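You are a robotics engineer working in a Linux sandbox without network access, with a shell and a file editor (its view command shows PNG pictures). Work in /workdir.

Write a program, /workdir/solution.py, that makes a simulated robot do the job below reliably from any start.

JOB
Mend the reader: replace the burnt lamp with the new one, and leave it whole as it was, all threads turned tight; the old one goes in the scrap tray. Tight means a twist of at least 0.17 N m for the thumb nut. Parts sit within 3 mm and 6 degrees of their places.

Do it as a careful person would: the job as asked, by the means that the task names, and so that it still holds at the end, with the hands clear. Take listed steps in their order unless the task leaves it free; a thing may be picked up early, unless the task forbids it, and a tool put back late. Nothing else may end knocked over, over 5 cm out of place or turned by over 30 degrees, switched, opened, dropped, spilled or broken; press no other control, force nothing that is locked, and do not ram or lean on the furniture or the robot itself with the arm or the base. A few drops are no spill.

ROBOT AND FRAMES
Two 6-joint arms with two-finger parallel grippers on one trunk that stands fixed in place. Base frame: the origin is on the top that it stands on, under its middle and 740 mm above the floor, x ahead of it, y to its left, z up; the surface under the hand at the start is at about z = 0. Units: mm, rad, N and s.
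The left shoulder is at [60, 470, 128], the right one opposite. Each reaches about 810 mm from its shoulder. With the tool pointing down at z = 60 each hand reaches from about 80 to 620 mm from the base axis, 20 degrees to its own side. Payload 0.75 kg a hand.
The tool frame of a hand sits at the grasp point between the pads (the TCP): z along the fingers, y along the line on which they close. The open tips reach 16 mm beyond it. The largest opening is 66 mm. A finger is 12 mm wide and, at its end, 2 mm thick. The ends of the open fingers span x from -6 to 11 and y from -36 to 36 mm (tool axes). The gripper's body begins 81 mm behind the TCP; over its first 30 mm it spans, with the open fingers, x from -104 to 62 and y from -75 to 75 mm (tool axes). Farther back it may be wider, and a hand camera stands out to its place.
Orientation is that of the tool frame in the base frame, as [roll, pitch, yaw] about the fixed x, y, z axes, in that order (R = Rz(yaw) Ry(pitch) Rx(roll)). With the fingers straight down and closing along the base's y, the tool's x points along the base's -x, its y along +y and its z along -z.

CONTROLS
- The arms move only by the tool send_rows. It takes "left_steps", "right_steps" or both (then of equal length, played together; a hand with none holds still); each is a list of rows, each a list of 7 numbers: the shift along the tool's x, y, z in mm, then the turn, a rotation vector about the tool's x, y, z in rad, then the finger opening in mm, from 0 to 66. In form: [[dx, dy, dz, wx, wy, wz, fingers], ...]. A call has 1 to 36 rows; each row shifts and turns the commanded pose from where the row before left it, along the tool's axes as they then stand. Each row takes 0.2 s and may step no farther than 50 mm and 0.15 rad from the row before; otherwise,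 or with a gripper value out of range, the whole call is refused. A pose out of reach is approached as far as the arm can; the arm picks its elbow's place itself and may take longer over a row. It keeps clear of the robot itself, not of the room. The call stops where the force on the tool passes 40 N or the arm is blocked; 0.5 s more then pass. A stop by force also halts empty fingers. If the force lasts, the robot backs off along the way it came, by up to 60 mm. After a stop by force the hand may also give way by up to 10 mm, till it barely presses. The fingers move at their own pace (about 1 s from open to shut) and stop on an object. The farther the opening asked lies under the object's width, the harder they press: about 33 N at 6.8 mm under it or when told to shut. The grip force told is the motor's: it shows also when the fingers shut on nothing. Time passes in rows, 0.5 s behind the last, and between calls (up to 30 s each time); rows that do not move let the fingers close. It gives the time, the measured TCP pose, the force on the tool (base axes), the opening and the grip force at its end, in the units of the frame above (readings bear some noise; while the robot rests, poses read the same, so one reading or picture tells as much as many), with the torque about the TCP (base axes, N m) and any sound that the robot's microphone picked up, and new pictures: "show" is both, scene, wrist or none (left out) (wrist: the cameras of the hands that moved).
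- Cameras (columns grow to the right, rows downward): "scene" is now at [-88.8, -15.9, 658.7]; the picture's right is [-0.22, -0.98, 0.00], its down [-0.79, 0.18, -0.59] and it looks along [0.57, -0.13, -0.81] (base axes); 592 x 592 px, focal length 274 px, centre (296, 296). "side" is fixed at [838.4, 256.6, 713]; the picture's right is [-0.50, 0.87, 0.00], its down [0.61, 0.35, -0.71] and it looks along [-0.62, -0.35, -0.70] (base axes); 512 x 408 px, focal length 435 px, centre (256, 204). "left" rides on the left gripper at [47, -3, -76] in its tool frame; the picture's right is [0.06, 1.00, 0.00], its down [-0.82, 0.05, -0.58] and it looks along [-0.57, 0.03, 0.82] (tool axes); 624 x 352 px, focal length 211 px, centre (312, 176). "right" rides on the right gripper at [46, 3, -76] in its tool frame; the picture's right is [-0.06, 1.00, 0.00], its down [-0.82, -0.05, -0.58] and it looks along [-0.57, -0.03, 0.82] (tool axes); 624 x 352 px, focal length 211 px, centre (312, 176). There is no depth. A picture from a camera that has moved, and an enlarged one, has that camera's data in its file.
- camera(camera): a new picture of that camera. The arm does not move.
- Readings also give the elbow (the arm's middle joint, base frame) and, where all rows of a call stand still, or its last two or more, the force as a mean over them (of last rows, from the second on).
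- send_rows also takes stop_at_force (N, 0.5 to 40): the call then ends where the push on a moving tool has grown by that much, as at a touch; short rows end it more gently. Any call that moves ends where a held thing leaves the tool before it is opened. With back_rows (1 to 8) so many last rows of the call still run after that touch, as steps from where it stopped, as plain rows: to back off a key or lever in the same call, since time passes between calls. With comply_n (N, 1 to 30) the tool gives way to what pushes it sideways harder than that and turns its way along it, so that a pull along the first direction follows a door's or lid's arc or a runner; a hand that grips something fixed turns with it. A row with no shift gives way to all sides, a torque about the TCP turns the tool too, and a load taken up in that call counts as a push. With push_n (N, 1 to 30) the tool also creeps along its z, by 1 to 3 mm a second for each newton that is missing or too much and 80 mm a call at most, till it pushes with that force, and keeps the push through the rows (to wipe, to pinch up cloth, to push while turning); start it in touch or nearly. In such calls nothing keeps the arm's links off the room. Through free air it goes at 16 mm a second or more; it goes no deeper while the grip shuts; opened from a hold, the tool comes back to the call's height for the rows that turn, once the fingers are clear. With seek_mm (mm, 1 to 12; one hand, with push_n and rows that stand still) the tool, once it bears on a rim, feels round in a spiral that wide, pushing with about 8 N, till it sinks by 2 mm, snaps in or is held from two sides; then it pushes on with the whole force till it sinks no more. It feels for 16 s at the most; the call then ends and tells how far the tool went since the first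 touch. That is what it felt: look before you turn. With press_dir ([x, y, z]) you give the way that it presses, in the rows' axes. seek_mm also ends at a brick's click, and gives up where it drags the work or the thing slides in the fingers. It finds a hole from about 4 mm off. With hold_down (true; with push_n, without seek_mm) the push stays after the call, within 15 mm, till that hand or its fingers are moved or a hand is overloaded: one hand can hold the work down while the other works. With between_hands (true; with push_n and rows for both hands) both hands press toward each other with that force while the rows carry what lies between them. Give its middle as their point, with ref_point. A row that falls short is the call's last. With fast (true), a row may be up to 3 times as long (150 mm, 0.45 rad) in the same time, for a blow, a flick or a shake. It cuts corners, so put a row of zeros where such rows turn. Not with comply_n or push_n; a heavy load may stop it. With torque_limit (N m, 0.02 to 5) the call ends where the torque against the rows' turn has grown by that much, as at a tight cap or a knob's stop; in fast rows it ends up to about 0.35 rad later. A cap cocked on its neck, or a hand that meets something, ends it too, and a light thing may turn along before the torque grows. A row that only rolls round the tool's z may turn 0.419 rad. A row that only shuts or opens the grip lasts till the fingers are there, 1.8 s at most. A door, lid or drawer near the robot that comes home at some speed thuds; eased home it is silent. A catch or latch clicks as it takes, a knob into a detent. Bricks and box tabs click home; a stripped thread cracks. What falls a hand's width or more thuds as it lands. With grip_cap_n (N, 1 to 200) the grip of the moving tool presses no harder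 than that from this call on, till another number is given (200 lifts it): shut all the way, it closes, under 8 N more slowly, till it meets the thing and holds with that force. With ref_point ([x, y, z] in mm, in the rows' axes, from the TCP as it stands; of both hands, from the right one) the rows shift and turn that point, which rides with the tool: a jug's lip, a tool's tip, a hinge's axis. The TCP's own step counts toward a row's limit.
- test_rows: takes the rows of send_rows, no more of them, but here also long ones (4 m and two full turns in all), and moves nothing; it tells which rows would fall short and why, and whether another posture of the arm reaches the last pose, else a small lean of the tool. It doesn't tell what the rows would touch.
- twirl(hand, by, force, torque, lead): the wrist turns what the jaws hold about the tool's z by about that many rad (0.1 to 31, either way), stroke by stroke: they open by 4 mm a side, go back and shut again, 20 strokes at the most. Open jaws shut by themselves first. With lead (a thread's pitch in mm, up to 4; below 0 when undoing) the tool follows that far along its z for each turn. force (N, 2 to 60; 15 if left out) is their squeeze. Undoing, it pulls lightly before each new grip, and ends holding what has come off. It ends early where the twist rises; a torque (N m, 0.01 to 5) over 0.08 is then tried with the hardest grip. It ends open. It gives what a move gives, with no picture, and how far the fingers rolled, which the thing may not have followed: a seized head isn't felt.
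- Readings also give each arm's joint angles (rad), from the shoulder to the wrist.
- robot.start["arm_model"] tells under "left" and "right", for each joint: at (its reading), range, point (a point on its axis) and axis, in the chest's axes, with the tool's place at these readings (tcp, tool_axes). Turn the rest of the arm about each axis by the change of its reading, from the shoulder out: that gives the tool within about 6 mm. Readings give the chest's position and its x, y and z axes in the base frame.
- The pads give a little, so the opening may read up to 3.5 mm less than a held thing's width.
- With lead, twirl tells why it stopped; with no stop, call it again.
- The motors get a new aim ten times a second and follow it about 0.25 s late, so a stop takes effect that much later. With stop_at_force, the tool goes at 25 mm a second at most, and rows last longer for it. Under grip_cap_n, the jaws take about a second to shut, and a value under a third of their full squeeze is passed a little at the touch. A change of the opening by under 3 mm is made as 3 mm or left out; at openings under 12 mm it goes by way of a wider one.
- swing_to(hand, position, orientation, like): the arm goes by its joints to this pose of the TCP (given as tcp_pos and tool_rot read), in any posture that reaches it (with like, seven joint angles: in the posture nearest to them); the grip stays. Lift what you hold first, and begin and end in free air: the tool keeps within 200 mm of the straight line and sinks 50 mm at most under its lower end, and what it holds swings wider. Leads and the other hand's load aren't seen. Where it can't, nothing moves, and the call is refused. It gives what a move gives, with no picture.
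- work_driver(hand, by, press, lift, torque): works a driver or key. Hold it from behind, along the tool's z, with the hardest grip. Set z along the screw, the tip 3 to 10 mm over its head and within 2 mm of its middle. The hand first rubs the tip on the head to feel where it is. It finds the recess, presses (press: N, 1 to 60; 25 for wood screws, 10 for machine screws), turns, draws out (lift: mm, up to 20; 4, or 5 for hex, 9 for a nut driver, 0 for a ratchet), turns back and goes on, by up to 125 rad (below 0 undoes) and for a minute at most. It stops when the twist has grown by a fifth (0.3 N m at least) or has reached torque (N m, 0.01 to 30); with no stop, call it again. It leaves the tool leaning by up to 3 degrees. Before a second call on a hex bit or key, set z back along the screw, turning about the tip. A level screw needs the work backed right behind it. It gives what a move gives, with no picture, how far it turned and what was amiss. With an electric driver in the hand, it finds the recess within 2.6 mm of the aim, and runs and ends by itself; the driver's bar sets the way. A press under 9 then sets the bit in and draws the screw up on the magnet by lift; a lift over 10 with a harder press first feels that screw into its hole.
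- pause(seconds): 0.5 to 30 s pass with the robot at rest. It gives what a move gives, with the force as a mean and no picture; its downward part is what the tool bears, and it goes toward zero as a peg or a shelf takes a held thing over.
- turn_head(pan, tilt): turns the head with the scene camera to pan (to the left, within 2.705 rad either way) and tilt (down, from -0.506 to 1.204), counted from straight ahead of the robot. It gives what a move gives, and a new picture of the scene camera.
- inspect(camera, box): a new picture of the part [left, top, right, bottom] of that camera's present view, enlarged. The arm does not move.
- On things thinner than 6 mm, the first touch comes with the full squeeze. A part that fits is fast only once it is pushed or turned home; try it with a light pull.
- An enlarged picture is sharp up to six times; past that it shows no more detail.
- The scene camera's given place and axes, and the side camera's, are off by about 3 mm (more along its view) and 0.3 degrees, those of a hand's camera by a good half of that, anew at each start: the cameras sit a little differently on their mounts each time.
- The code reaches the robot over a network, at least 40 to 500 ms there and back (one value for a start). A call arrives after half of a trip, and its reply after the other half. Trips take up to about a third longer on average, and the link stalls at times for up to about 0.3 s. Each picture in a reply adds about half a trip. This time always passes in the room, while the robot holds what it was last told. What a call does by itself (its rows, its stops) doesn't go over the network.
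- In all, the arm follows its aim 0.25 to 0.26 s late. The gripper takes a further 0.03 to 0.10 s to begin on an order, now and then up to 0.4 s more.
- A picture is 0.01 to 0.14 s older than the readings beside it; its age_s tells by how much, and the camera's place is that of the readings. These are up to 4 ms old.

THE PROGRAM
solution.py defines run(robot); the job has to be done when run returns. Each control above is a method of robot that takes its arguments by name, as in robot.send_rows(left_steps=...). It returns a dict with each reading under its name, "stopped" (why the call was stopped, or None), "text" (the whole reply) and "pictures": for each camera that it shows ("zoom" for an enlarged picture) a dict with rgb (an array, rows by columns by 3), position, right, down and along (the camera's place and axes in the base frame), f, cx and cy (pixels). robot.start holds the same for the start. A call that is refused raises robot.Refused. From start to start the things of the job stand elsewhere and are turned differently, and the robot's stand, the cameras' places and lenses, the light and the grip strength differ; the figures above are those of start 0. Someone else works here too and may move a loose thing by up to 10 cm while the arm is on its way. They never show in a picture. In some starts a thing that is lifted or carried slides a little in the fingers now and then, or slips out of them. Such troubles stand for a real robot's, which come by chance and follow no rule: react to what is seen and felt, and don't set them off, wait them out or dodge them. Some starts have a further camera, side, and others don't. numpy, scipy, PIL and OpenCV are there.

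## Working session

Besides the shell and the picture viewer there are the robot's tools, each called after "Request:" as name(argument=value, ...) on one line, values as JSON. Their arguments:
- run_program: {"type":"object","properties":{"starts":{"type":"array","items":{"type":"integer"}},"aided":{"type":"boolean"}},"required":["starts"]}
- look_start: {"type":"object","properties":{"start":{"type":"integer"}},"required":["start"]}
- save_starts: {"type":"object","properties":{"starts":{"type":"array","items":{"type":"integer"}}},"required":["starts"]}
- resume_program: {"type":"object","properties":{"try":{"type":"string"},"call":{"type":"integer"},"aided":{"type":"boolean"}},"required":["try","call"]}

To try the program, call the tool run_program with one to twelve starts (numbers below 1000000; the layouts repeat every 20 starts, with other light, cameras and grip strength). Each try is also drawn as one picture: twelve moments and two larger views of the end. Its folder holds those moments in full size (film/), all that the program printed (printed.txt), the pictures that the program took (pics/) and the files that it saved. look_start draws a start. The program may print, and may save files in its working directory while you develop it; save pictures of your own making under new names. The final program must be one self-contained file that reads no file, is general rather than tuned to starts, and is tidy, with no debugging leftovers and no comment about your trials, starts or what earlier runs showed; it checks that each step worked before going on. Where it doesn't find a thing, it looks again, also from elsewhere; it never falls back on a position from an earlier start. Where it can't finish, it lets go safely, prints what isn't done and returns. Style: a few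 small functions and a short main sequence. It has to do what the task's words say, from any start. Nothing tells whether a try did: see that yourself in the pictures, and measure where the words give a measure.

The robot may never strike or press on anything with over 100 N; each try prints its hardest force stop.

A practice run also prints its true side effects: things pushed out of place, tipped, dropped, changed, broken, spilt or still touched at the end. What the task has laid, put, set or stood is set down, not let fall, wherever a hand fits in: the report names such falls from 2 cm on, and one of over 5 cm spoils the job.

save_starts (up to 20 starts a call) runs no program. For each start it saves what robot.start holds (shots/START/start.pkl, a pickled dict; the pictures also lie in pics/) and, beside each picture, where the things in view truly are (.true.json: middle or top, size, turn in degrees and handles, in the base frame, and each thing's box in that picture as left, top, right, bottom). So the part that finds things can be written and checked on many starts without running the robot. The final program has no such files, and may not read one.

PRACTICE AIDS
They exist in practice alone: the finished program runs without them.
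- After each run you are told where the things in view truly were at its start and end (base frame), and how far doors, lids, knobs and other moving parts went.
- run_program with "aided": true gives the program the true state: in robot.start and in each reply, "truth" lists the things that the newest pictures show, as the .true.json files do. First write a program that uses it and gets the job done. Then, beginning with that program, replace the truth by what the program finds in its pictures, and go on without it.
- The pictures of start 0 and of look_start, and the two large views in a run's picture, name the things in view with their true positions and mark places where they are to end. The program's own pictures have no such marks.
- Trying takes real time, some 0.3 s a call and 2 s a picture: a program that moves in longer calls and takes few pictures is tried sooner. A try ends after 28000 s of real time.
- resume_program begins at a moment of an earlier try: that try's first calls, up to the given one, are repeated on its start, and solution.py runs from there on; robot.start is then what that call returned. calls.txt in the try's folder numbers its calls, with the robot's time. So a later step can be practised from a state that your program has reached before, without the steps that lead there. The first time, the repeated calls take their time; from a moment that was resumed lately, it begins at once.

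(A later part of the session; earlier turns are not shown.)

```bash
cd /workdir && cat src/p3*.py src/p4*.py
```

```text
# ---------------------------------------------------------------- the things of the job

STUDS = np.array([(-47, 47, 0), (47, -47, 0), (47, 47, 0), (-47, -47, 0)])
BOARD, COVER_TOP, STUD_TOP, READER_TOP = 58, 88, 100, 104
RING_HEIGHT, TRAY_FLOOR = 12, 4


class Thing:
    """A box with rounded corners whose pose is that of its foot. `width` and `grip` tell where the fingers
    take it, and it is sought in steps of `grain`. Its outline is the same again after a turn by `period`."""

    def __init__(self, name, height, radius=0, half=(0, 0), edges=(), solids=(), width=0, grip=19, grain=3,
                 period=0, entry=0, diodes=0, sag=0, lean=0, level=0, hollow=False, at=None):
        self.name, self.height, self.radius, self.half = name, height, radius, np.array(half)
        self.edges, self.solids, self.period = np.vstack(edges) if len(edges) else None, solids, period
        self.width, self.grip, self.grain, self.lean, self.hollow = width, grip, grain, lean, hollow
        self.entry, self.diodes, self.sag, self.level = entry, diodes, sag, level
        self.pose, self.lost_at = at, None

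    @property
    def position(self):
        return self.pose[:3, 3]

    @property
    def extent(self):
        return norm(self.half) + self.radius

    def lost(self, how):
        """Counts it as lost from its pose, and gives the failure to raise."""
        self.pose, self.lost_at = None, self.pose
        return Failed(f"the {self.name} {how}")

    def aside(self, points):
        """How far points lie outside its walls."""
        local = carry(inv(self.pose), points)
        over = abs(local[..., :2] - [self.lean, 0] * local[..., 2:]) - self.half
        return norm(np.maximum(over, 0)) + np.minimum(over.max(-1), 0) - self.radius

    def distance(self, points):
        aside = self.aside(points)
        return np.maximum(abs(aside) if self.hollow else aside, points[..., 2] - self.position[2] - self.height)

    def underside(self):
        """Points round its foot, in its own frame."""
        out = rim(1, 0, ANY, count=16)[:, OUT]
        return out * self.radius + np.clip(3 * out, -1, 1) * [*self.half, 0]

    def search(self, view, spots, yaws=None):
        """The likeliest pose in the view at which it stands on one of the spots."""
        turn = self.grain / self.extent
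        yaws = np.arange(0, self.period + 1e-6, turn) if yaws is None else yaws
        few = self.edges[::len(self.edges) // 64 + 1]
        guess = find(view, few, spots, [upright(yaw=yaw) for yaw in yaws], self.grain)[0]
        steps = either_way(3, 1) / 3
        turns = [upright(yaw=yaw_of(guess) + step * turn) for step in (steps if self.period else [0])]
        return find(view, self.edges, guess[:3, 3] + self.grain * lattice(steps, steps, [0]), turns, self.grain / 2)[0]

    def fit(self, view, guess, rise=4.0, posts=()):
        """Its pose as it stands upright about at the guess, within `rise` mm of that height; None if it does not."""
        spread = np.diag([5, 5, rise, 0.02, 0.02, 0.1 if self.period else 1e-4]) ** 2
        tops = [(carry(inv(guess), post.position + post.height * UP), post.radius) for post in posts]
        solids = [*self.solids, *((x, y, radius, top) for (x, y, top), radius in tops)]
        seen, _, share = fit_outline(view, guess, self.edges, solids, spread)
        if share > 0.55:
            return upright(seen[:3, 3], yaw_of(self.by_diodes(view, seen, solids)))

    def by_diodes(self, view, frame, solids=()):
        """Its frame, turned by the least angle that puts its yellow diodes, if any, where they belong."""
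        if not self.diodes:
            return frame
        ring = visible(view, frame, rim(22, self.height, ANY, count=240), solids)
        blue = view.colours(view.pixels(ring[None, :, PLACE], frame))[0, :, 2]
        wave = (blue.mean() - blue) @ np.exp(1j * self.diodes * np.arctan2(ring[:, 1], ring[:, 0]))
        return frame @ upright(yaw=np.angle(wave) / self.diodes)


def new_nut(number):
    change = LIGHTER + GAUDIER
    edges = [rim(12.2, 14.3, change, -1, 64), rim(12.2, 4.7, change, 1, 64), rim(3.27, 15, LIGHTER, -1, 16)]
    return Thing(f"thumb nut {number}", 15, 12.3, edges=edges, width=24, grip=21, grain=2.5, entry=9,
                 level=COVER_TOP + 3)


def new_cover():
    edges = [rim(23, 46, -REDDER), rim(16.33, 46, REDDER, count=36), rim(24, 46, LIGHTER, -1), oblong((60, 60), 30, ANY)]
    return Thing("cover", 46, half=(60, 60), edges=edges, solids=[(0, 0, 24, 46)], width=48, grip=49.5, grain=5,
                 period=np.pi / 2, entry=20, sag=0.012, level=BOARD)


def new_reader():
    """The reader's body, with the outline that it has when it is closed."""
    edges = [placed(pose(BOARD * UP), new_cover().edges)]
    nut = np.vstack([rim(12.23, 14.7, LIGHTER, -1, 40), rim(3.27, 15, LIGHTER, -1, 12)])
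    edges += [placed(pose(stud + COVER_TOP * UP), nut) for stud in STUDS]
    solids = [(0, 0, 24, READER_TOP)] + [(x, y, 12.3, COVER_TOP + 15) for x, y, _ in STUDS]
    return Thing("reader", BOARD, half=(61, 61), edges=edges, solids=solids, grain=5, period=np.pi / 2)


def reader_posts(frame):
    """The lens barrel and the studs."""
    return [Thing("lens", READER_TOP, 14, at=frame)] + [Thing("stud", STUD_TOP, 3, at=frame @ pose(stud)) for stud in STUDS]


def new_ring(name, change, level, diodes=0):
    """A lamp or the diffuser; `change` is how the colour changes from it to its surroundings."""
    edges = [rim(27.95, RING_HEIGHT, change, count=64), rim(15.5, RING_HEIGHT, -change, count=36)]
    return Thing(name, RING_HEIGHT, 28, edges=edges, width=55, grip=20, entry=40, diodes=diodes, level=level)


def new_tray():
    edges = [oblong((69.5, 54.5), 29.5, -REDDER, -1, 14), oblong((67.5, 52.5), 1, -REDDER, 1, 14)]
    return Thing("scrap tray", 30, half=(70, 55), edges=edges, grain=7, period=np.pi, hollow=True)


def new_leaflet():
    """The leaflet with the room behind it."""
    lean = np.tan(np.radians(30))
    up = np.array([lean, 0, 1]) / np.hypot(lean, 1)
    low, high = (np.array([[-100 + lean * z, y, z] for y in (-210, 210)]) for z in (3, 265))
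    edges = [line(*low, -up, -LIGHTER, count=16), line(*high, up, -LIGHTER, count=16),
             line(low[0], high[0], (0, -1, 0), -LIGHTER, count=14), line(low[1], high[1], (0, 1, 0), -LIGHTER, count=14)]
    return Thing("leaflet", 265, half=(100, 215), edges=edges, grain=12, period=2 * np.pi, lean=lean)


def robot_body(arms):
    """The robot's own fixed parts, as things to keep clear of."""
    parts = [Thing("mast", 700, 26, at=pose((-5, 0, 0))), Thing("mast foot", 75, 50, at=BASE)]
    for arm in arms:
        foot = pose((*arm.shoulder[:2], 0))
        parts += [Thing("shoulder", 200, 70, at=foot), Thing("arm foot", 40, 108, at=foot)]
    return parts


def gripper_points(opening):
    """Points on the underside of a gripper, in its tool frame."""
    fingers = [(x * (1 + back / 32), side * (opening / 2 + y * (2 + 0.55 * back)), 16 - back)
               for back in range(0, 91, 10) for x in (-7, 0, 9) for y in (0, 1) for side in (-1, 1)]
    return np.vstack([fingers, lattice((-30, 0, 30), either_way(75, 15), (-81,)),
                      lattice(range(-104, -30, 15), (-30, 0, 30), (-81,)), lattice((25, 48, 70), (-25, 0, 25), (-62, -100))])


# ---------------------------------------------------------------- one arm

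JOINTS = [0, 1, 3, 4, 5, 6]
STICTION = np.array([4, 11, 7, 2.2, 1.5, 4]) / 1000
# How far the arm may differ from its readings: joint zeros, sag of shoulder and elbow, the stand's
# place, the camera's place and turn on its mount, and the joints' scale.
DOUBT = np.r_[[0.04] * 6, 0.01, 0.01, 8, 8, 8, 2, 2, 2, [0.003] * 3, [0.01] * 6]
VIEW_NOISE = np.diag([0.15] * 3 + [0.001] * 3) ** 2
WEIGHT = np.array([1, 1, 1, 100, 100, 100])
TIPS, OPEN, WRIST_STOP, STRETCHED = 16, 66.0, 2.9, 0.4


class Arm:
    """Moves one soft arm to true poses; it learns how they differ from its readings by looking at the reader."""

    def __init__(self, robot, side):
        self.robot, self.side = robot, side
        model = robot.start["arm_model"][side]
        chest = np.array(robot.start["chest position"]).round()
        self.home = np.array(model["at"])[JOINTS]
        self.axes = np.array(model["axis"])[JOINTS] / norm(model["axis"])[JOINTS, None]
        self.pivots = np.array(model["point"])[JOINTS] + chest
        self.home_tool = pose(model["tcp"] + chest, Rotation.from_matrix(np.transpose(model["tool_axes"])).as_matrix())
        self.shoulder, self.spin = self.pivots[1], np.sign(self.axes[5, 2])
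        self.errors, self.doubt, self.sightings = np.zeros(len(DOUBT)), np.diag(DOUBT ** 2), []
        self.stiction, self.opening, self.load, self.held = STICTION, OPEN, None, None
        self.note(robot.start)
        self.whole = View(robot.start["pictures"][side])
        self.mount = inv(self.read) @ self.whole.given
        self.lens_z = self.mount[2, 3]
        self.aim = self.q + self.sag(self.q)

    # ------------------------------------------------------------ where it is

    def forward(self, q):
        """The tool's pose and Jacobian at the joint angles q."""
        frame, axes, pivots = BASE, [], []
        turns = Rotation.from_rotvec(self.axes * (q - self.home)[:, None]).as_matrix()
        for axis, pivot, turn in zip(self.axes, self.pivots, turns):
            axes.append(frame[:3, :3] @ axis)
            pivots.append(carry(frame, pivot))
            frame = frame @ pose(pivot - turn @ pivot, turn)
        frame = frame @ self.home_tool
        return frame, np.c_[np.cross(axes, frame[:3, 3] - pivots), axes].T

    def levers(self, q):
        """How far the tool lies out from the shoulder and from the elbow, in half metres."""
        return -self.forward(q)[1][2, 1:3] / 500

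    def sag(self, q):
        """How far the aim must lie from q to hold the arm there."""
        return np.r_[0, -(0.018 + (self.load.sag if self.load else 0)) * self.levers(q), 0, 0, 0]

    def true(self, q, errors=None):
        """The tool's true pose at the joint readings q."""
        e = self.errors if errors is None else errors
        off = e[:6] + np.r_[0, e[6:8] * self.levers(q), 0, 0, 0] + e[17:] * (q - self.home)
        return pose(e[8:11]) @ self.forward(q + off)[0]

    def lens(self, errors=None):
        """The camera's true pose in the tool frame."""
        return nudged(BASE, (self.errors if errors is None else errors)[11:17]) @ self.mount

    def eye(self, q, errors=None):
        return self.true(q, errors) @ self.lens(errors)

    @property
    def tool(self):
        return self.true(self.q)

    def outward(self, position):
        """How far out from the shoulder a place lies, and in which direction."""
        x, y = np.moveaxis(position[..., :2] - self.shoulder[:2], -1, 0)
        return np.hypot(x, y), np.arctan2(y, x)

    def overreach(self, frame):
        """How much farther out a pose lies than the arm reaches with ease, as a shift."""
        wrist = carry(frame, -200 * UP)
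        distance, heading = self.outward(wrist)
        return carry(upright(yaw=heading), [max(0, distance - np.sqrt(590 ** 2 - (wrist[2] - self.shoulder[2]) ** 2)), 0, 0])

    def reaches(self, position, z):
        return not self.overreach(hand_at([*position[:2], z])).any()

    def in_reach(self, frame):
        return pose(-self.overreach(frame)) @ frame

    def outline(self):
        """Points on the underside of the gripper and of its load, in the tool frame."""
        return np.vstack([gripper_points(self.width)] + ([carry(self.held, self.load.underside())] if self.load else []))

    def sweep(self, start, end):
        """About the poses that the tool passes between two others."""
        turn = wrapped(self.outward(end[:3, 3])[1] - self.outward(start[:3, 3])[1])
        turn += self.spin * (self.roll_for(end) - self.roll_for(start))
        return [pose((1 - s) * start[:3, 3] + s * end[:3, 3], (upright(yaw=s * turn) @ start)[:3, :3])
                for s in np.linspace(0, 1, 25)] + [end]

    def roll_for(self, goal):
        """About the wrist's roll that a pose calls for."""
        return self.spin * wrapped(yaw_of(goal) - self.outward(goal[:3, 3])[1])

    def solve(self, goal):
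        """The joint readings at which the tool is truly at the goal. At full stretch it leans a little to get there."""
        q, weight = np.r_[self.q[:5], self.roll_for(goal)], np.array([1, 1, 1, 30, 30, 30])
        for _ in range(60):
            jacobian, miss = self.forward(q)[1] * weight[:, None], gap(goal, self.true(q)) * weight
            step = np.linalg.solve(jacobian, miss)
            if q[2] + step[2] < STRETCHED:
                system = np.r_[jacobian, 1e4 * np.eye(6)[2:3]]
                step = np.linalg.lstsq(system, np.r_[miss, 1e4 * (STRETCHED - q[2])], rcond=None)[0]
            if norm(step) < 1e-5:
                break
            q += step * min(1, 0.2 / abs(step).max())
        if norm(miss) > 2:
            raise Failed(f"the {self.side} arm does not reach {goal[:3, 3].round()}")
        return np.r_[q[:5], np.clip(wrapped(q[5]), -3.03, 3.03)]

    def joints_at(self, read):
        """The joint readings, made finer by a read pose of the tool."""
        frame, jacobian = self.forward(self.q)
        weight = np.array([1, 1, 1, 200, 200, 200])
        system = np.r_[jacobian * weight[:, None], 50 * np.eye(6)]
        return self.q + np.linalg.lstsq(system, np.r_[gap(read, frame) * weight, np.zeros(6)], rcond=None)[0]

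    def note(self, reply):
        self.reply = reply
        self.read = pose(reply[self.side + "_tcp_pos"], Rotation.from_euler("xyz", reply[self.side + "_tool_rot"]).as_matrix())
        self.q = np.array(reply[self.side + "_joint angles"])[JOINTS]
        self.q = self.joints_at(self.read)
        self.width = reply[self.side + "_grip_width"]
        self.twist = reply[self.side + "_ft_torque"][2]

    # ------------------------------------------------------------ what it sees

    def behind_fingers(self, rays):
        lens, half = self.lens(), self.width / 2
        rays = rays @ lens[:3, :3].T
        to_tips = (TIPS - lens[2, 3]) / np.maximum(rays[..., 2], 1e-3)
        x = lens[0, 3] + rays[..., 0] * to_tips
        y = lens[1, 3] + rays[..., 1] * np.minimum(to_tips, (lens[0, 3] + 14) / np.maximum(-rays[..., 0], 1e-3))
        return (abs(y) > half - 2) & (x < 9 - 0.12 * (abs(y) - half))

    def picture(self, points=None):
        """A new view from the hand's camera, placed where the camera truly is; enlarged round the points, if given."""
        if points is None:
            view = View(self.robot.camera(camera=self.side)["pictures"][self.side], self.behind_fingers)
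        else:
            self.whole.camera = self.eye(self.q)
            picture = self.robot.inspect(camera=self.side, box=self.whole.box_round(points))["pictures"]["zoom"]
            view = View(picture, self.behind_fingers, 3.5 * norm(points - self.whole.camera[:3, 3]).mean())
        view.q = self.joints_at(view.given @ inv(self.mount))
        view.camera = self.eye(view.q)
        return view

    def measure_fingers(self):
        """Learns from the apparent spacing of the open fingertips how far behind them the camera sits."""
        edges = np.vstack([line((-2, y, TIPS), (7, y, TIPS), (0, -np.sign(y), 0), LIGHTER) for y in (-OPEN / 2, OPEN / 2)])
        view = self.picture(carry(self.tool, lattice((-8, 13), (-40, 40), [TIPS])))
        view.camera, view.hidden = self.lens(), None
        guess = find(view, edges, lattice(either_way(6, 1), either_way(6, 0.5), either_way(8, 1)), [BASE], 0.7)[0]
        seen, _, share = fit_outline(view, guess, edges, (), np.diag([0.01, 3, 3, 1e-4, 1e-4, 1e-4]) ** 2)
        if share > 0.7:
            self.lens_z = view.camera[2, 3] - seen[2, 3]
        return share > 0.7

    def measure_load(self):
        """Learns how the load sits in the fingers now."""
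        thing, turn = self.load, np.kron(np.eye(2), self.held[:3, :3])
        view = self.picture(carry(self.tool @ self.held, thing.edges[:, PLACE]))
        view.camera = self.lens()
        spots = self.held[:3, 3] + lattice(either_way(8, 1), [0], either_way(6, 1))
        turns = [pose(turn=self.held[:3, :3]) @ upright(yaw=yaw) for yaw in either_way(0.2 * bool(thing.period), 0.025)]
        guess = find(view, thing.edges, spots, turns, 1.5)[0]
        spread = turn.T @ np.diag([3, 1, 2, 0.002, 0.002, 0.02 if thing.period else 1e-4]) ** 2 @ turn
        seen, _, share = fit_outline(view, guess, thing.edges, thing.solids, spread)
        if share > 0.45:
            self.held = thing.by_diodes(view, seen)

    def calibrate(self, view, thing, start, reaches):
        """Refines the arm's errors by a view of a thing whose pose is known. Tells if the outline matched."""
        frame = thing.pose
        lever = slopes(lambda e: six(inv(frame) @ view.camera @ inv(self.eye(view.q, e)) @ frame), self.errors)
        noise = slopes(lambda s: six(inv(frame) @ view.camera @ inv(nudged(view.camera, s)) @ frame), np.zeros(6))
        noise = noise @ VIEW_NOISE @ noise.T
        spread = lever @ self.doubt @ lever.T + noise
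        seen, information, share = fit_outline(view, start, thing.edges, thing.solids, spread, reaches)
        if share > 0.6:
            sizes, directions = np.linalg.eigh(np.linalg.solve(np.eye(6) + information @ noise, information))
            self.sightings.append((view.q, inv(seen) @ view.camera, frame, (directions * np.sqrt(abs(sizes))).T))
            self.refit()
        return share > 0.6

    def refit(self):
        def misses(scaled):
            e = scaled * DOUBT
            views = [weight @ six(camera @ inv(self.eye(q, e)) @ frame) for q, camera, frame, weight in self.sightings]
            return np.concatenate([scaled, [(self.lens(e)[2, 3] - self.lens_z) / 0.1], *views])

        best = least_squares(misses, self.errors / DOUBT, max_nfev=5)
        self.errors, self.doubt = best.x * DOUBT, inv(best.jac.T @ best.jac) * np.outer(DOUBT, DOUBT)

    # ------------------------------------------------------------ how it moves

    def send(self, steps, **options):
        """Plays steps of the aim. Gives the reason if the robot stopped them."""
        rows = [[*map(float, step), float(self.opening)] for step in steps]
        for first in range(0, len(rows), 36):
            self.note(self.robot.send_rows(**{self.side + "_steps": rows[first:first + 36]}, **options))
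            if self.reply["stopped"]:
                self.aim = self.q + self.sag(self.q)
                break
        if self.load and self.width < self.load.width - 6:
            raise self.unload().lost("slipped from the fingers")
        return self.reply["stopped"]

    def way(self, start, end, shares):
        """Poses along the straight way between two postures."""
        a, b = self.forward(start)[0][:3, 3], self.forward(end)[0][:3, 3]
        return [pose(a + s * (b - a), self.forward(start + s * (end - start))[0][:3, :3]) for s in shares]

    def steps(self, aim, pace):
        """Moves the aim smoothly, by about `pace` mm a row, and gives the steps."""
        start, self.aim = self.aim, aim
        sample = self.way(start, aim, np.linspace(0, 1, 9))
        length, turn = sum(norm(gap(b, a).reshape(2, 3)) for a, b in zip(sample, sample[1:]))
        shares = np.linspace(0, 1, int(max(length / pace, turn / 0.095)) + 2)
        path = self.way(start, aim, shares - 0.4 * np.sin(2 * np.pi * shares) / (2 * np.pi))
        return [six(inv(a) @ b) for a, b in zip(path, path[1:])]

    def drive(self, target, pace=30, press=False):
        """Takes up the joints' friction, moves to the joint readings, and slackens unless it is to press."""
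        slack = np.sign(target - self.q) * (abs(target - self.q) > 0.0006) * self.stiction
        steps = self.steps(self.q + self.sag(self.q) + slack, 30) + self.steps(target + self.sag(target) + slack, pace)
        steps += [np.zeros(6)] * 2 + ([] if press else self.steps(target + self.sag(target), 30))
        stopped = self.send(steps)
        if stopped:
            raise Failed(f"the {self.side} arm was stopped: {stopped}")

    def go(self, goal, within=np.inf, pace=30):
        """Takes the tool to a true pose in free air; with `within` (mm) it goes on till it is that near."""
        goal = self.true(self.solve(goal))
        miss = gap(goal, self.tool)
        for near in within * np.linspace(1, 2.5, 16):
            target = self.trimmed(miss) if norm(miss * WEIGHT) < 4 else self.solve(goal)
            way = np.sign(target - self.q) * (abs(target - self.q) > 0.0006)
            self.drive(target, pace)
            miss = gap(goal, self.tool)
            if norm(miss[:3]) > 20:
                raise Failed(f"the {self.side} arm fell short of {goal[:3, 3].round()}")
            short = (target - self.q) * way
            self.aim = self.aim - 0.3 * short * way
            self.stiction = np.clip(self.stiction + 0.15 * short, 0.5 * STICTION, 2 * STICTION)
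            if norm(miss[:3] * [1, 1, 0.6]) < near and norm(miss[3:]) < 0.01 * near:
                break

    def trimmed(self, miss):
        """Joint readings that make up for a small miss with little motion."""
        jacobian = self.forward(self.q)[1] * WEIGHT[:, None]
        return self.q + np.linalg.solve(jacobian.T @ jacobian + 30 ** 2 * np.eye(6), jacobian.T @ (miss * WEIGHT))

    def lower(self, goal, beyond):
        """Sinks to the goal, and at most `beyond` mm past it, till the tool bears on something.
        Gives how far above the goal that was."""
        for height in np.arange(self.tool[2, 3] - goal[2, 3] - 2.3, -beyond - 2.3, -2.3):
            before = self.tool[2, 3]
            self.drive(self.solve(raised(goal, height)), pace=2, press=True)
            lag = self.tool[2, 3] - goal[2, 3] - height
            if lag > (4 if before - self.tool[2, 3] < 0.6 else 6.5) or self.reply[self.side + "_force"][2] > 20:
                break
        return self.tool[2, 3] - goal[2, 3]

    def relax(self):
        """Stops pressing."""
        self.drive(self.q)

    def roll(self, angle, step=0.41, **options):
        """Turns the wrist alone, anticlockwise as seen from above. Gives the reason if the robot stopped it."""
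        count = int(abs(angle) / step) + 1
        self.aim = self.aim + np.r_[np.zeros(5), self.spin * angle]
        return self.send([np.r_[np.zeros(5), -angle / count]] * count, **options)

    def roll_to(self, angle, **options):
        return self.roll(angle - self.spin * self.aim[5], **options)

    def fingers(self, opening):
        self.opening = min(opening, OPEN)
        self.send([np.zeros(6)] * 2)

    def grip(self, thing):
        self.fingers(0)
        if abs(self.width - thing.width) > 4:
            self.fingers(thing.width + 18)
            raise thing.lost("is not between the fingers")

    def take(self, thing):
        """Counts the gripped thing as the load."""
        self.load, self.held, thing.pose = thing, inv(self.tool) @ thing.pose, None

    def unload(self):
        """Counts the load as standing where it is, and gives it."""
        thing, there, self.load = self.load, self.tool @ self.held, None
        thing.pose = upright(there[:3, 3], yaw_of(there))
        return thing
```

```bash
cd /workdir && cat src/p5*.py src/p6*.py
```

```text
# ---------------------------------------------------------------- finding and moving things

MARGIN = 15
LEANS = (0, 0.12, -0.12, 0.25, -0.25)
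OFFSETS = np.vstack([np.zeros((2, 3))] + [size * rim(1, 0, ANY, count=6)[[0, 3, 1, 4, 2, 5], OUT] for size in (1.5, 3)])
# Views of the reader, from an arm's shoulder: ahead of it, aside of it, height, and turn of the hand.
VIEWPOINTS = [(-20, 0, 200, 0), (0, 0, 170, 1.4), (0, 0, 170, -1.4), (50, 50, 160, 0.8), (50, -50, 160, -0.8),
              (-70, 0, 160, 0)]


def field(step, near=0, far=500, side=620):
    """Spots on the table ahead of the robot."""
    return lattice(np.arange(near, far, step), either_way(side, step), [0])


class Bench:
    """The things on the table and the two arms that move them."""

    def __init__(self, robot):
        self.robot = robot
        self.arms = [Arm(robot, "left"), Arm(robot, "right")]
        self.leaflet, self.reader, self.tray, self.cover = new_leaflet(), new_reader(), new_tray(), new_cover()
        self.new_lamp = new_ring("new lamp", -LIGHTER, BOARD, diodes=12)
        self.burnt_lamp = new_ring("burnt lamp", ANY, BOARD)
        self.diffuser = new_ring("diffuser", -REDDER, BOARD + RING_HEIGHT)
        self.nuts, self.posts = [new_nut(number + 1) for number in range(4)], []
        self.things = robot_body(self.arms) + [self.leaflet, self.reader, self.tray, self.cover, self.new_lamp,
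                                               self.burnt_lamp, self.diffuser, *self.nuts]

    def others(self, but=None):
        return [thing for thing in self.things + self.posts if thing.pose is not None and thing is not but]

    def distances(self, points, but=None):
        return np.array([thing.distance(points) for thing in self.others(but)])

    def seat(self, z, stud=(0, 0, 0)):
        """A place on the reader."""
        return self.reader.pose @ pose(z * UP + stud)

    # ------------------------------------------------------------ ways

    def route(self, arm, goal):
        """The lowest way up, across and down to the goal that keeps clear of all things, else the clearest."""
        start, outline, best = arm.tool, arm.outline(), (-np.inf, [])
        lowest = max(start[2, 3], goal[2, 3])
        for height in np.arange(lowest, max(lowest + 1, 300), 8):
            a, b = (arm.in_reach(raised(end, height - end[2, 3])) for end in (start, goal))
            for stops in ([a, b], [a, pose(a[:3, 3], b[:3, :3]), b], [a, pose(b[:3, 3], a[:3, :3]), b]):
                passed = [carry(frame, outline) for leg in zip(stops, stops[1:]) for frame in arm.sweep(*leg)]
                clearance = self.distances(np.vstack(passed)).min()
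                if clearance > MARGIN:
                    return stops
                if clearance > best[0] + 1:
                    best = clearance, stops
        if best[0] < 0:
            raise Failed(f"the {arm.side} arm has no clear way to {goal[:3, 3].round()}")
        return best[1]

    def follow(self, arm, goal):
        for stop in self.route(arm, goal) + [goal]:
            if norm(gap(stop, arm.tool) * [1, 1, 1, 100, 100, 100]) > 3:
                arm.go(stop)

    def rest(self, arm):
        """Takes the hand up and to its own side."""
        spot = np.array([arm.shoulder[0] + 240, 0.83 * arm.shoulder[1], 240])
        if norm(arm.tool[:3, 3] - spot) > 40:
            self.follow(arm, hand_at(spot, arm.outward(spot)[1]))

    def travel(self, arm, goal):
        """Takes the hand to the goal, or as near as it reaches with ease, with the other hand out of the way."""
        self.rest(self.arms[arm is self.arms[0]])
        self.follow(arm, arm.in_reach(goal))

    def viewpoint(self, arm, centre, ahead, aside, z, turn):
        spot = carry(upright(centre * [1, 1, 0], arm.outward(centre)[1]), [ahead, aside, z])
        self.travel(arm, hand_at(spot, arm.outward(spot)[1] + turn))

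    # ------------------------------------------------------------ looking

    def resting_places(self, thing):
        """The spots where a thing may stand: on the table, or at its level on the reader."""
        spots, size = field(thing.grain), 0.7 * (thing.radius + thing.half.min())
        if thing.level:
            spots[self.reader.aside(spots) < 0, 2] = thing.level
        for other in self.others(thing):
            if other.extent > 0.9 * thing.extent:
                spots = spots[(other.distance(spots) > size) | (abs(spots[:, 2] - other.position[2]) > 8)]
        return spots

    def overview(self, tilt=1.05):
        for arm in self.arms:
            self.rest(arm)
        return View(self.robot.turn_head(pan=0, tilt=tilt)["pictures"]["scene"])

    def enlarged(self, whole, points):
        return View(self.robot.inspect(camera="scene", box=whole.box_round(points))["pictures"]["zoom"])

    def seek_leaflet(self):
        """Finds the leaflet, which stands behind the work and must not be touched."""
        leaflet = self.leaflet
        for tilt in (1.05, 0.8, 0.6):
            if leaflet.pose is None:
                whole = self.overview(tilt)
                guess = leaflet.search(whole, field(leaflet.grain, 300, 800, 460), either_way(0.8, 0.04))
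                leaflet.pose = leaflet.fit(whole, guess, 1)

    def seek_from_above(self, thing, spots, tilt):
        """Looks for a thing on the spots with the head's camera. Gives its pose, or None."""
        whole = self.overview(tilt)
        guess = thing.search(self.enlarged(whole, spots), spots)
        return thing.fit(self.enlarged(whole, carry(guess, lattice((-90, 90), (-90, 90), (0, thing.height)))), guess, 1)

    def seek_by_hand(self, thing, spots, centre):
        """Looks for a thing on the spots with the hands' cameras, from round the centre. Gives its pose, or None."""
        arms = [arm for arm in self.arms if arm.outward(centre)[0] < 700]
        for place in ((0, 0, 210, 0), (60, 80, 210, -0.8), (60, -80, 210, 0.8), (-60, 0, 210, 0)):
            for arm in sorted(arms, key=lambda arm: arm.outward(centre)[0]):
                self.viewpoint(arm, centre, *place)
                guess = thing.search(arm.picture(), spots)
                seen = thing.fit(arm.picture(carry(guess, thing.underside())), guess)
                if seen is not None:
                    return seen

    def seek(self, thing, last, first_span=np.inf):
        """Finds a thing, first within a span of its last pose and then anywhere, with the turn nearest to that pose's."""
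        thing.pose, centre = None, last[:3, 3]
        for span, tilt in ((first_span, 1.05), (np.inf, 1.2)):
            spots = self.resting_places(thing)
            spots = spots[norm((spots - centre)[:, :2]) < span]
            seen = self.seek_from_above(thing, spots, tilt)
            seen = self.seek_by_hand(thing, spots, centre) if seen is None else seen
            if seen is not None:
                turn = wrapped(yaw_of(seen) - yaw_of(last), thing.period or 2 * np.pi)
                thing.pose, thing.lost_at = upright(seen[:3, 3], yaw_of(last) + turn), None
                return
        raise Failed(f"the {thing.name} is nowhere to be seen")

    def look(self, arm, thing, span):
        """Sees with the hand's camera where a thing stands, within `span` mm of where it should."""
        steps = either_way(span, thing.grain)
        view = arm.picture(thing.position + (thing.extent + span) * rim(1, 0, ANY)[:, OUT] + thing.height * UP)
        yaws = yaw_of(thing.pose) + (either_way(0.3, 0.06) if thing.period else np.zeros(1))
        load = [Thing("load", arm.load.height, arm.load.extent, at=arm.tool @ arm.held)] if arm.load else []
        guess = thing.search(view, thing.position + lattice(steps, steps, [0]), yaws)
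        seen = thing.fit(view, guess, posts=self.posts[:1] + load)
        if seen is None:
            raise thing.lost("is not where it was")
        thing.pose = seen

    def calibrate(self, arm):
        """Lets an arm learn its errors from views of the closed reader."""
        reader, measured = self.reader, arm.measure_fingers()
        for place in VIEWPOINTS:
            self.viewpoint(arm, reader.position, *place)
            measured = measured or arm.measure_fingers()
            view, steps = arm.picture(), either_way(12 if arm.sightings else 44, 2)
            spots = reader.position + lattice(steps, steps, [0])
            guess = find(view, reader.edges, spots, [pose(turn=reader.pose[:3, :3])], 2.5)[0]
            if arm.calibrate(view, reader, guess, (8, 6, 4, 3, 2, 2)):
                arm.calibrate(arm.picture(carry(reader.pose, reader.edges[:, PLACE])), reader, reader.pose, (3, 2, 2))
        if len(arm.sightings) < 8:
            raise Failed(f"the {arm.side} camera does not show the reader")

    def survey(self):
        """Finds the things of the job and calibrates the arms."""
        self.seek_leaflet()
        self.seek(self.reader, pose(field(10).mean(0)))
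        self.reader.pose[2, 3] = 0
        self.posts = reader_posts(self.reader.pose)
        self.cover.pose = self.burnt_lamp.pose = self.seat(BOARD)
        self.diffuser.pose = self.seat(BOARD + RING_HEIGHT)
        for nut, stud in zip(self.nuts, STUDS):
            nut.pose = self.seat(COVER_TOP, stud)
        for arm in self.arms:
            self.calibrate(arm)
        for thing in (self.tray, self.new_lamp):
            self.seek(thing, self.reader.pose)

    # ------------------------------------------------------------ choosing

    def free_spot(self, thing, arms):
        """A place on the table with room round it: on one arm's own side, or between two."""
        spots = field(10, 100, 440, 460)
        for arm in arms:
            spots = spots[[arm.reaches(spot, 100) and arm.outward(spot)[0] > 230 for spot in spots]]
        if len(arms) == 1:
            spots = spots[spots[:, 1] * np.sign(arms[0].shoulder[1]) > 150]
        room = np.min([other.aside(spots) - (110 if other.position[2] + other.height > 50 else thing.extent + 35)
                       for other in self.others(thing)], axis=0)
        return pose(spots[np.argmax(np.minimum(room, 0) - 0.02 * norm(spots - self.reader.position))])

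    def awkwardness(self, arm, thing, tool):
        """How cramped a hand is that holds a thing with this pose of the tool."""
        gaps = self.distances(carry(tool, gripper_points(min(thing.width + 16, OPEN))), thing).min(1)
        roll, overreach = abs(arm.roll_for(tool)), norm(arm.overreach(raised(tool, 20)))
        return (np.maximum(MARGIN - gaps, 0) ** 2).sum() + 2 * roll ** 2 + 1000 * (roll > 2.6) + 4 * overreach ** 2

    def choose_grasp(self, arm, thing, goals):
        """The tool's easiest pose for taking a thing up, and for leaving it at one of the goals."""
        def effort(grasp):
            leave = min((self.awkwardness(arm, thing, goal @ grasp) for goal in goals), default=0)
            return self.awkwardness(arm, thing, thing.pose @ grasp) + leave + 200 * abs(grasp[2, 0])

        grasps = [turn @ hand_at((thing.grip - 11) * UP, lean=lean) @ pose(-11 * UP) for lean in LEANS for turn in turned(BASE)]
        return thing.pose @ min(grasps, key=effort)

    def choose_goal(self, arm, goals):
        """The goal at which the load is easiest to leave."""
        return min(goals, key=lambda goal: self.awkwardness(arm, arm.load, goal @ inv(arm.held)))

    # ------------------------------------------------------------ picking and putting

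    def nearest_arm(self, position):
        return min(self.arms, key=lambda arm: arm.outward(position)[0])

    def on_reader(self, frame):
        return self.reader.aside(frame[:3, 3]) < 0

    def clear_of_posts(self, frame):
        """How far a thing must rise from that pose to be free."""
        return READER_TOP + 3 - frame[2, 3] if self.on_reader(frame) else 15

    def pick(self, arm, thing, goals=()):
        """Looks where the thing is now and takes it up, with a grasp that suits one of the goals."""
        arm.fingers(thing.width + 18)
        self.travel(arm, raised(self.choose_grasp(arm, thing, goals), 60))
        self.look(arm, thing, 25)
        grasp = inv(thing.pose) @ self.choose_grasp(arm, thing, goals)
        self.travel(arm, raised(thing.pose @ grasp, 60))
        arm.go(raised(thing.pose @ grasp, thing.height + TIPS - thing.grip + 8), 1.5)
        self.look(arm, thing, 6)
        arm.go(thing.pose @ grasp, 1)
        arm.grip(thing)
        rise = self.clear_of_posts(thing.pose)
        arm.take(thing)
        arm.go(raised(arm.tool, rise), pace=5)

    def let_go(self, arm):
        """Leaves the load where it bears, and sees that it stands there."""
        arm.relax()
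        thing = arm.unload()
        arm.fingers(thing.width + 16)
        arm.go(raised(arm.tool, 18), pace=10)
        arm.go(arm.in_reach(raised(arm.tool, 35)))
        self.look(arm, thing, 10)

    def put_down(self, arm, spot=None):
        """Sets the load down at the spot, or on a free part of the table."""
        goal = self.choose_goal(arm, turned(self.free_spot(arm.load, [arm]) if spot is None else spot))
        self.travel(arm, raised(goal, 45) @ inv(arm.held))
        arm.go(raised(goal, 14) @ inv(arm.held), 3, pace=10)
        if arm.lower(goal @ inv(arm.held), 12) > 12:
            self.things.append(Thing("obstacle", 15, 15, at=goal))
            raise Failed(f"something is in the way of the {arm.load.name}")
        self.let_go(arm)

    def offer(self, arm, goal):
        """Lowers the load over the reader's posts, at the goal and then round it, till the caller is content.
        Yields how far above the goal it came to bear."""
        thing, free = arm.load, self.clear_of_posts(goal)
        self.travel(arm, raised(goal, free + 12) @ inv(arm.held))
        for offset in OFFSETS:
            arm.measure_load()
            seated = pose(offset) @ goal @ inv(arm.held)
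            arm.go(raised(seated, free), 1.2, pace=10)
            arm.go(raised(seated, min(free, thing.entry)), 0.7, pace=5)
            yield arm.lower(seated, 3)
            arm.drive(arm.solve(raised(arm.tool, 6)), pace=3)
        raise Failed(f"the {thing.name} does not go into its place")

    def empty_hands(self):
        """Sets down whatever the hands hold."""
        for arm in self.arms:
            if arm.load:
                self.put_down(arm)

    def free_fingers(self):
        """Opens the hands that carry nothing."""
        for arm in self.arms:
            if not arm.load:
                arm.relax()
                arm.fingers(arm.width + 20)

    def recover(self):
        """After a failure: frees the hands, finds what is lost, and sets down what is held."""
        self.free_fingers()
        for thing in self.things:
            if thing.lost_at is not None:
                self.seek(thing, thing.lost_at, 160)
        self.empty_hands()

    def fetch(self, thing, place, goals=()):
        """Takes a thing up with an arm that reaches the place, by way of the table if need be. Gives that arm."""
        arm, taker = self.nearest_arm(thing.position), self.nearest_arm(place[:3, 3])
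        if taker is not arm:
            if taker.reaches(thing.position, 100 + thing.position[2] / 2):
                arm = taker
            elif not arm.reaches(place[:3, 3], 100 + place[2, 3] / 2):
                self.pick(arm, thing)
                self.put_down(arm, self.free_spot(thing, self.arms))
                arm = taker
        self.pick(arm, thing, goals)
        return arm

    def set_aside(self, thing):
        self.put_down(self.fetch(thing, thing.pose))

    def install(self, thing, period):
        """Puts a thing in its place on the reader, turned by any multiple of the period."""
        goals = turned(self.seat(thing.level), period)
        arm = self.fetch(thing, goals[0], goals)
        goal = self.choose_goal(arm, goals)
        for height in self.offer(arm, goal):
            if height < 2.5:
                break
        self.let_go(arm)
        shift, turn = norm(gap(thing.pose, goal).reshape(2, 3))
        if shift > 3 or turn > 0.07:
            raise Failed(f"the {thing.name} does not sit in its place")


# ---------------------------------------------------------------- thumb nuts

THREAD, STROKE = 6, WRIST_STOP / np.pi   # mm that a nut rises till it is free, and in one stroke of the wrist
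SNUG, TIGHT = 0.35, 0.48                 # N m as read, of which the wrist's friction takes up to 0.15


def on_stud(bench, nut):
    return min(norm((nut.position - bench.seat(0, stud)[:3, 3])[:2]) for stud in STUDS) < 4


def reach_nut(bench, nut):
    """Brings the open fingers of the nearest arm over a nut on its stud. Gives that arm."""
    arm = bench.nearest_arm(nut.position)
    arm.fingers(nut.width + 20)
    above = hand_at(nut.position + (nut.height + TIPS + 5) * UP, arm.outward(nut.position)[1])
    bench.travel(arm, raised(above, 12))
    arm.go(above, 1.5)
    return arm


def free_nut(arm, nut, rise):
    """Opens the fingers and raises them from where they take the nut."""
    arm.relax()
    arm.fingers(nut.width + 20)
    arm.go(hand_at(nut.position + (nut.grip + rise) * UP, yaw_of(arm.tool)), pace=10)


def grip_nut(arm, nut, roll):
    """Winds the open hand back to a roll of the wrist and takes the nut anew."""
    free_nut(arm, nut, 3)
    arm.roll_to(roll)
    arm.go(hand_at(nut.position + nut.grip * UP, yaw_of(arm.tool)), 1.3)
    arm.grip(nut)


def comes_off(arm):
    """Pulls lightly on the gripped nut. Tells if it follows."""
    arm.relax()
    low = arm.tool
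    arm.drive(arm.solve(raised(low, 8)), pace=2)
    if arm.tool[2, 3] - low[2, 3] > 3:
        return True
    arm.drive(arm.solve(low))
    return False


def unscrew(bench, nut):
    if not on_stud(bench, nut):
        return bench.set_aside(nut)
    arm = reach_nut(bench, nut)
    for _ in range(11):
        grip_nut(arm, nut, -WRIST_STOP)
        arm.roll_to(WRIST_STOP)
        nut.pose[2, 3] = min(nut.position[2] + STROKE, COVER_TOP + THREAD)
        if nut.position[2] == COVER_TOP + THREAD:
            grip_nut(arm, nut, 0)
            held = inv(arm.tool) @ nut.pose
            if comes_off(arm):
                nut.pose = arm.tool @ held
                arm.take(nut)
                arm.go(raised(arm.tool, 6), pace=4)
                return bench.put_down(arm)
    raise Failed(f"the {nut.name} does not come off")


def start_thread(bench, nut, seat):
    """Brings a nut to its stud and turns it on, without letting go, till it holds. Gives the arm that did it."""
    arm = bench.fetch(nut, seat)
    if abs(arm.held[2, 2]) < 0.99:
        bench.empty_hands()
        arm = bench.fetch(nut, seat)
    wound = hand_at(UP, arm.outward(seat[:3, 3])[1] + WRIST_STOP) @ arm.held
    for _ in bench.offer(arm, upright(seat[:3, 3], yaw_of(wound))):
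        arm.roll_to(-WRIST_STOP, step=0.25)
        if not comes_off(arm):
            arm.load, nut.pose = None, raised(seat, -STROKE)
            return arm


def wrench(arm, nut):
    """Turns a seated nut on in small steps. Tells if it is tight."""
    nut.pose[2, 3], twists = COVER_TOP, [0, 0]
    grip_nut(arm, nut, 1)
    while len(twists) < 16 and sorted(twists)[-2] < TIGHT:
        arm.roll(-0.05)
        twists.append(arm.twist)
    return sorted(twists)[-2] > SNUG


def screw_on(bench, nut, stud):
    if on_stud(bench, nut):
        arm = reach_nut(bench, nut)
    else:
        arm = start_thread(bench, nut, bench.seat(COVER_TOP + THREAD, stud))
    for _ in range(10):
        left = nut.position[2] - COVER_TOP
        grip_nut(arm, nut, WRIST_STOP)
        arm.drive(arm.solve(raised(arm.tool, -1)), press=True)
        if arm.roll_to(-WRIST_STOP, step=0.41 if left > 1.3 else 0.2, torque_limit=0.15) and wrench(arm, nut):
            return free_nut(arm, nut, 20)
        nut.pose[2, 3] = COVER_TOP + max(left - STROKE, 0)
    raise Failed(f"the {nut.name} does not turn tight")


def tighten(bench, nut):
    arm = reach_nut(bench, nut)
    tight = wrench(arm, nut)
    free_nut(arm, nut, 20)
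    if not tight:
        raise Failed(f"the {nut.name} is not tight")


# ---------------------------------------------------------------- the job

def scrap(bench):
    lamp, tray = bench.burnt_lamp, bench.tray
    goals = turned(raised(tray.pose, TRAY_FLOOR), np.pi / 6)
    arm = bench.fetch(lamp, tray.pose, goals)
    bench.travel(arm, raised(bench.choose_goal(arm, goals), 130) @ inv(arm.held))
    bench.look(arm, tray, 14)
    bench.put_down(arm, pose(tray.position + TRAY_FLOOR * UP))
    bench.travel(arm, raised(arm.tool, 75))
    bench.look(arm, tray, 14)
    if tray.aside(lamp.position) > -lamp.radius:
        raise Failed("the burnt lamp is not in the tray")


def finish(bench):
    reader = bench.reader
    view = bench.enlarged(bench.overview(), carry(reader.pose, reader.edges[:, PLACE]))
    if reader.fit(view, reader.pose, 1) is None:
        raise Failed("the reader does not look whole")


def plan(bench):
    return [("find the things", bench.survey),
            *[(f"take off the {nut.name}", unscrew, bench, nut) for nut in bench.nuts],
            ("take off the cover", bench.set_aside, bench.cover),
            ("take off the diffuser", bench.set_aside, bench.diffuser),
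            ("scrap the burnt lamp", scrap, bench),
            ("put in the new lamp", bench.install, bench.new_lamp, np.pi / 6),
            ("put on the diffuser", bench.install, bench.diffuser, 2 * np.pi),
            ("put on the cover", bench.install, bench.cover, 2 * np.pi),
            *[(f"screw on the {nut.name}", screw_on, bench, nut, stud) for nut, stud in zip(bench.nuts, STUDS)],
            *[(f"tighten the {nut.name}", tighten, bench, nut) for nut in bench.nuts],
            ("clear the hands and look the reader over", finish, bench)]


def attempt(bench, action, *args):
    """Does a step, and after a failure sets things right and begins it again. Tells if it worked."""
    for tried in range(5):
        try:
            if tried:
                bench.recover()
            action(*args)
            return True
        except (Failed, bench.robot.Refused) as trouble:
            print(f"Trouble: {trouble}.")
    return False


def give_up(bench):
    """Sets down what is held and takes the hands away, as far as that can be done."""
    for action in (bench.free_fingers, bench.empty_hands, bench.overview):
        with contextlib.suppress(Failed, bench.robot.Refused):
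            action()


def run(robot):
    bench = Bench(robot)
    steps = plan(bench)
    for number, (_, *step) in enumerate(steps):
        if not attempt(bench, *step):
            give_up(bench)
            print("Not done: " + ", ".join(name for name, *_ in steps[number:]) + ".")
            return
    print("The reader is mended.")
```

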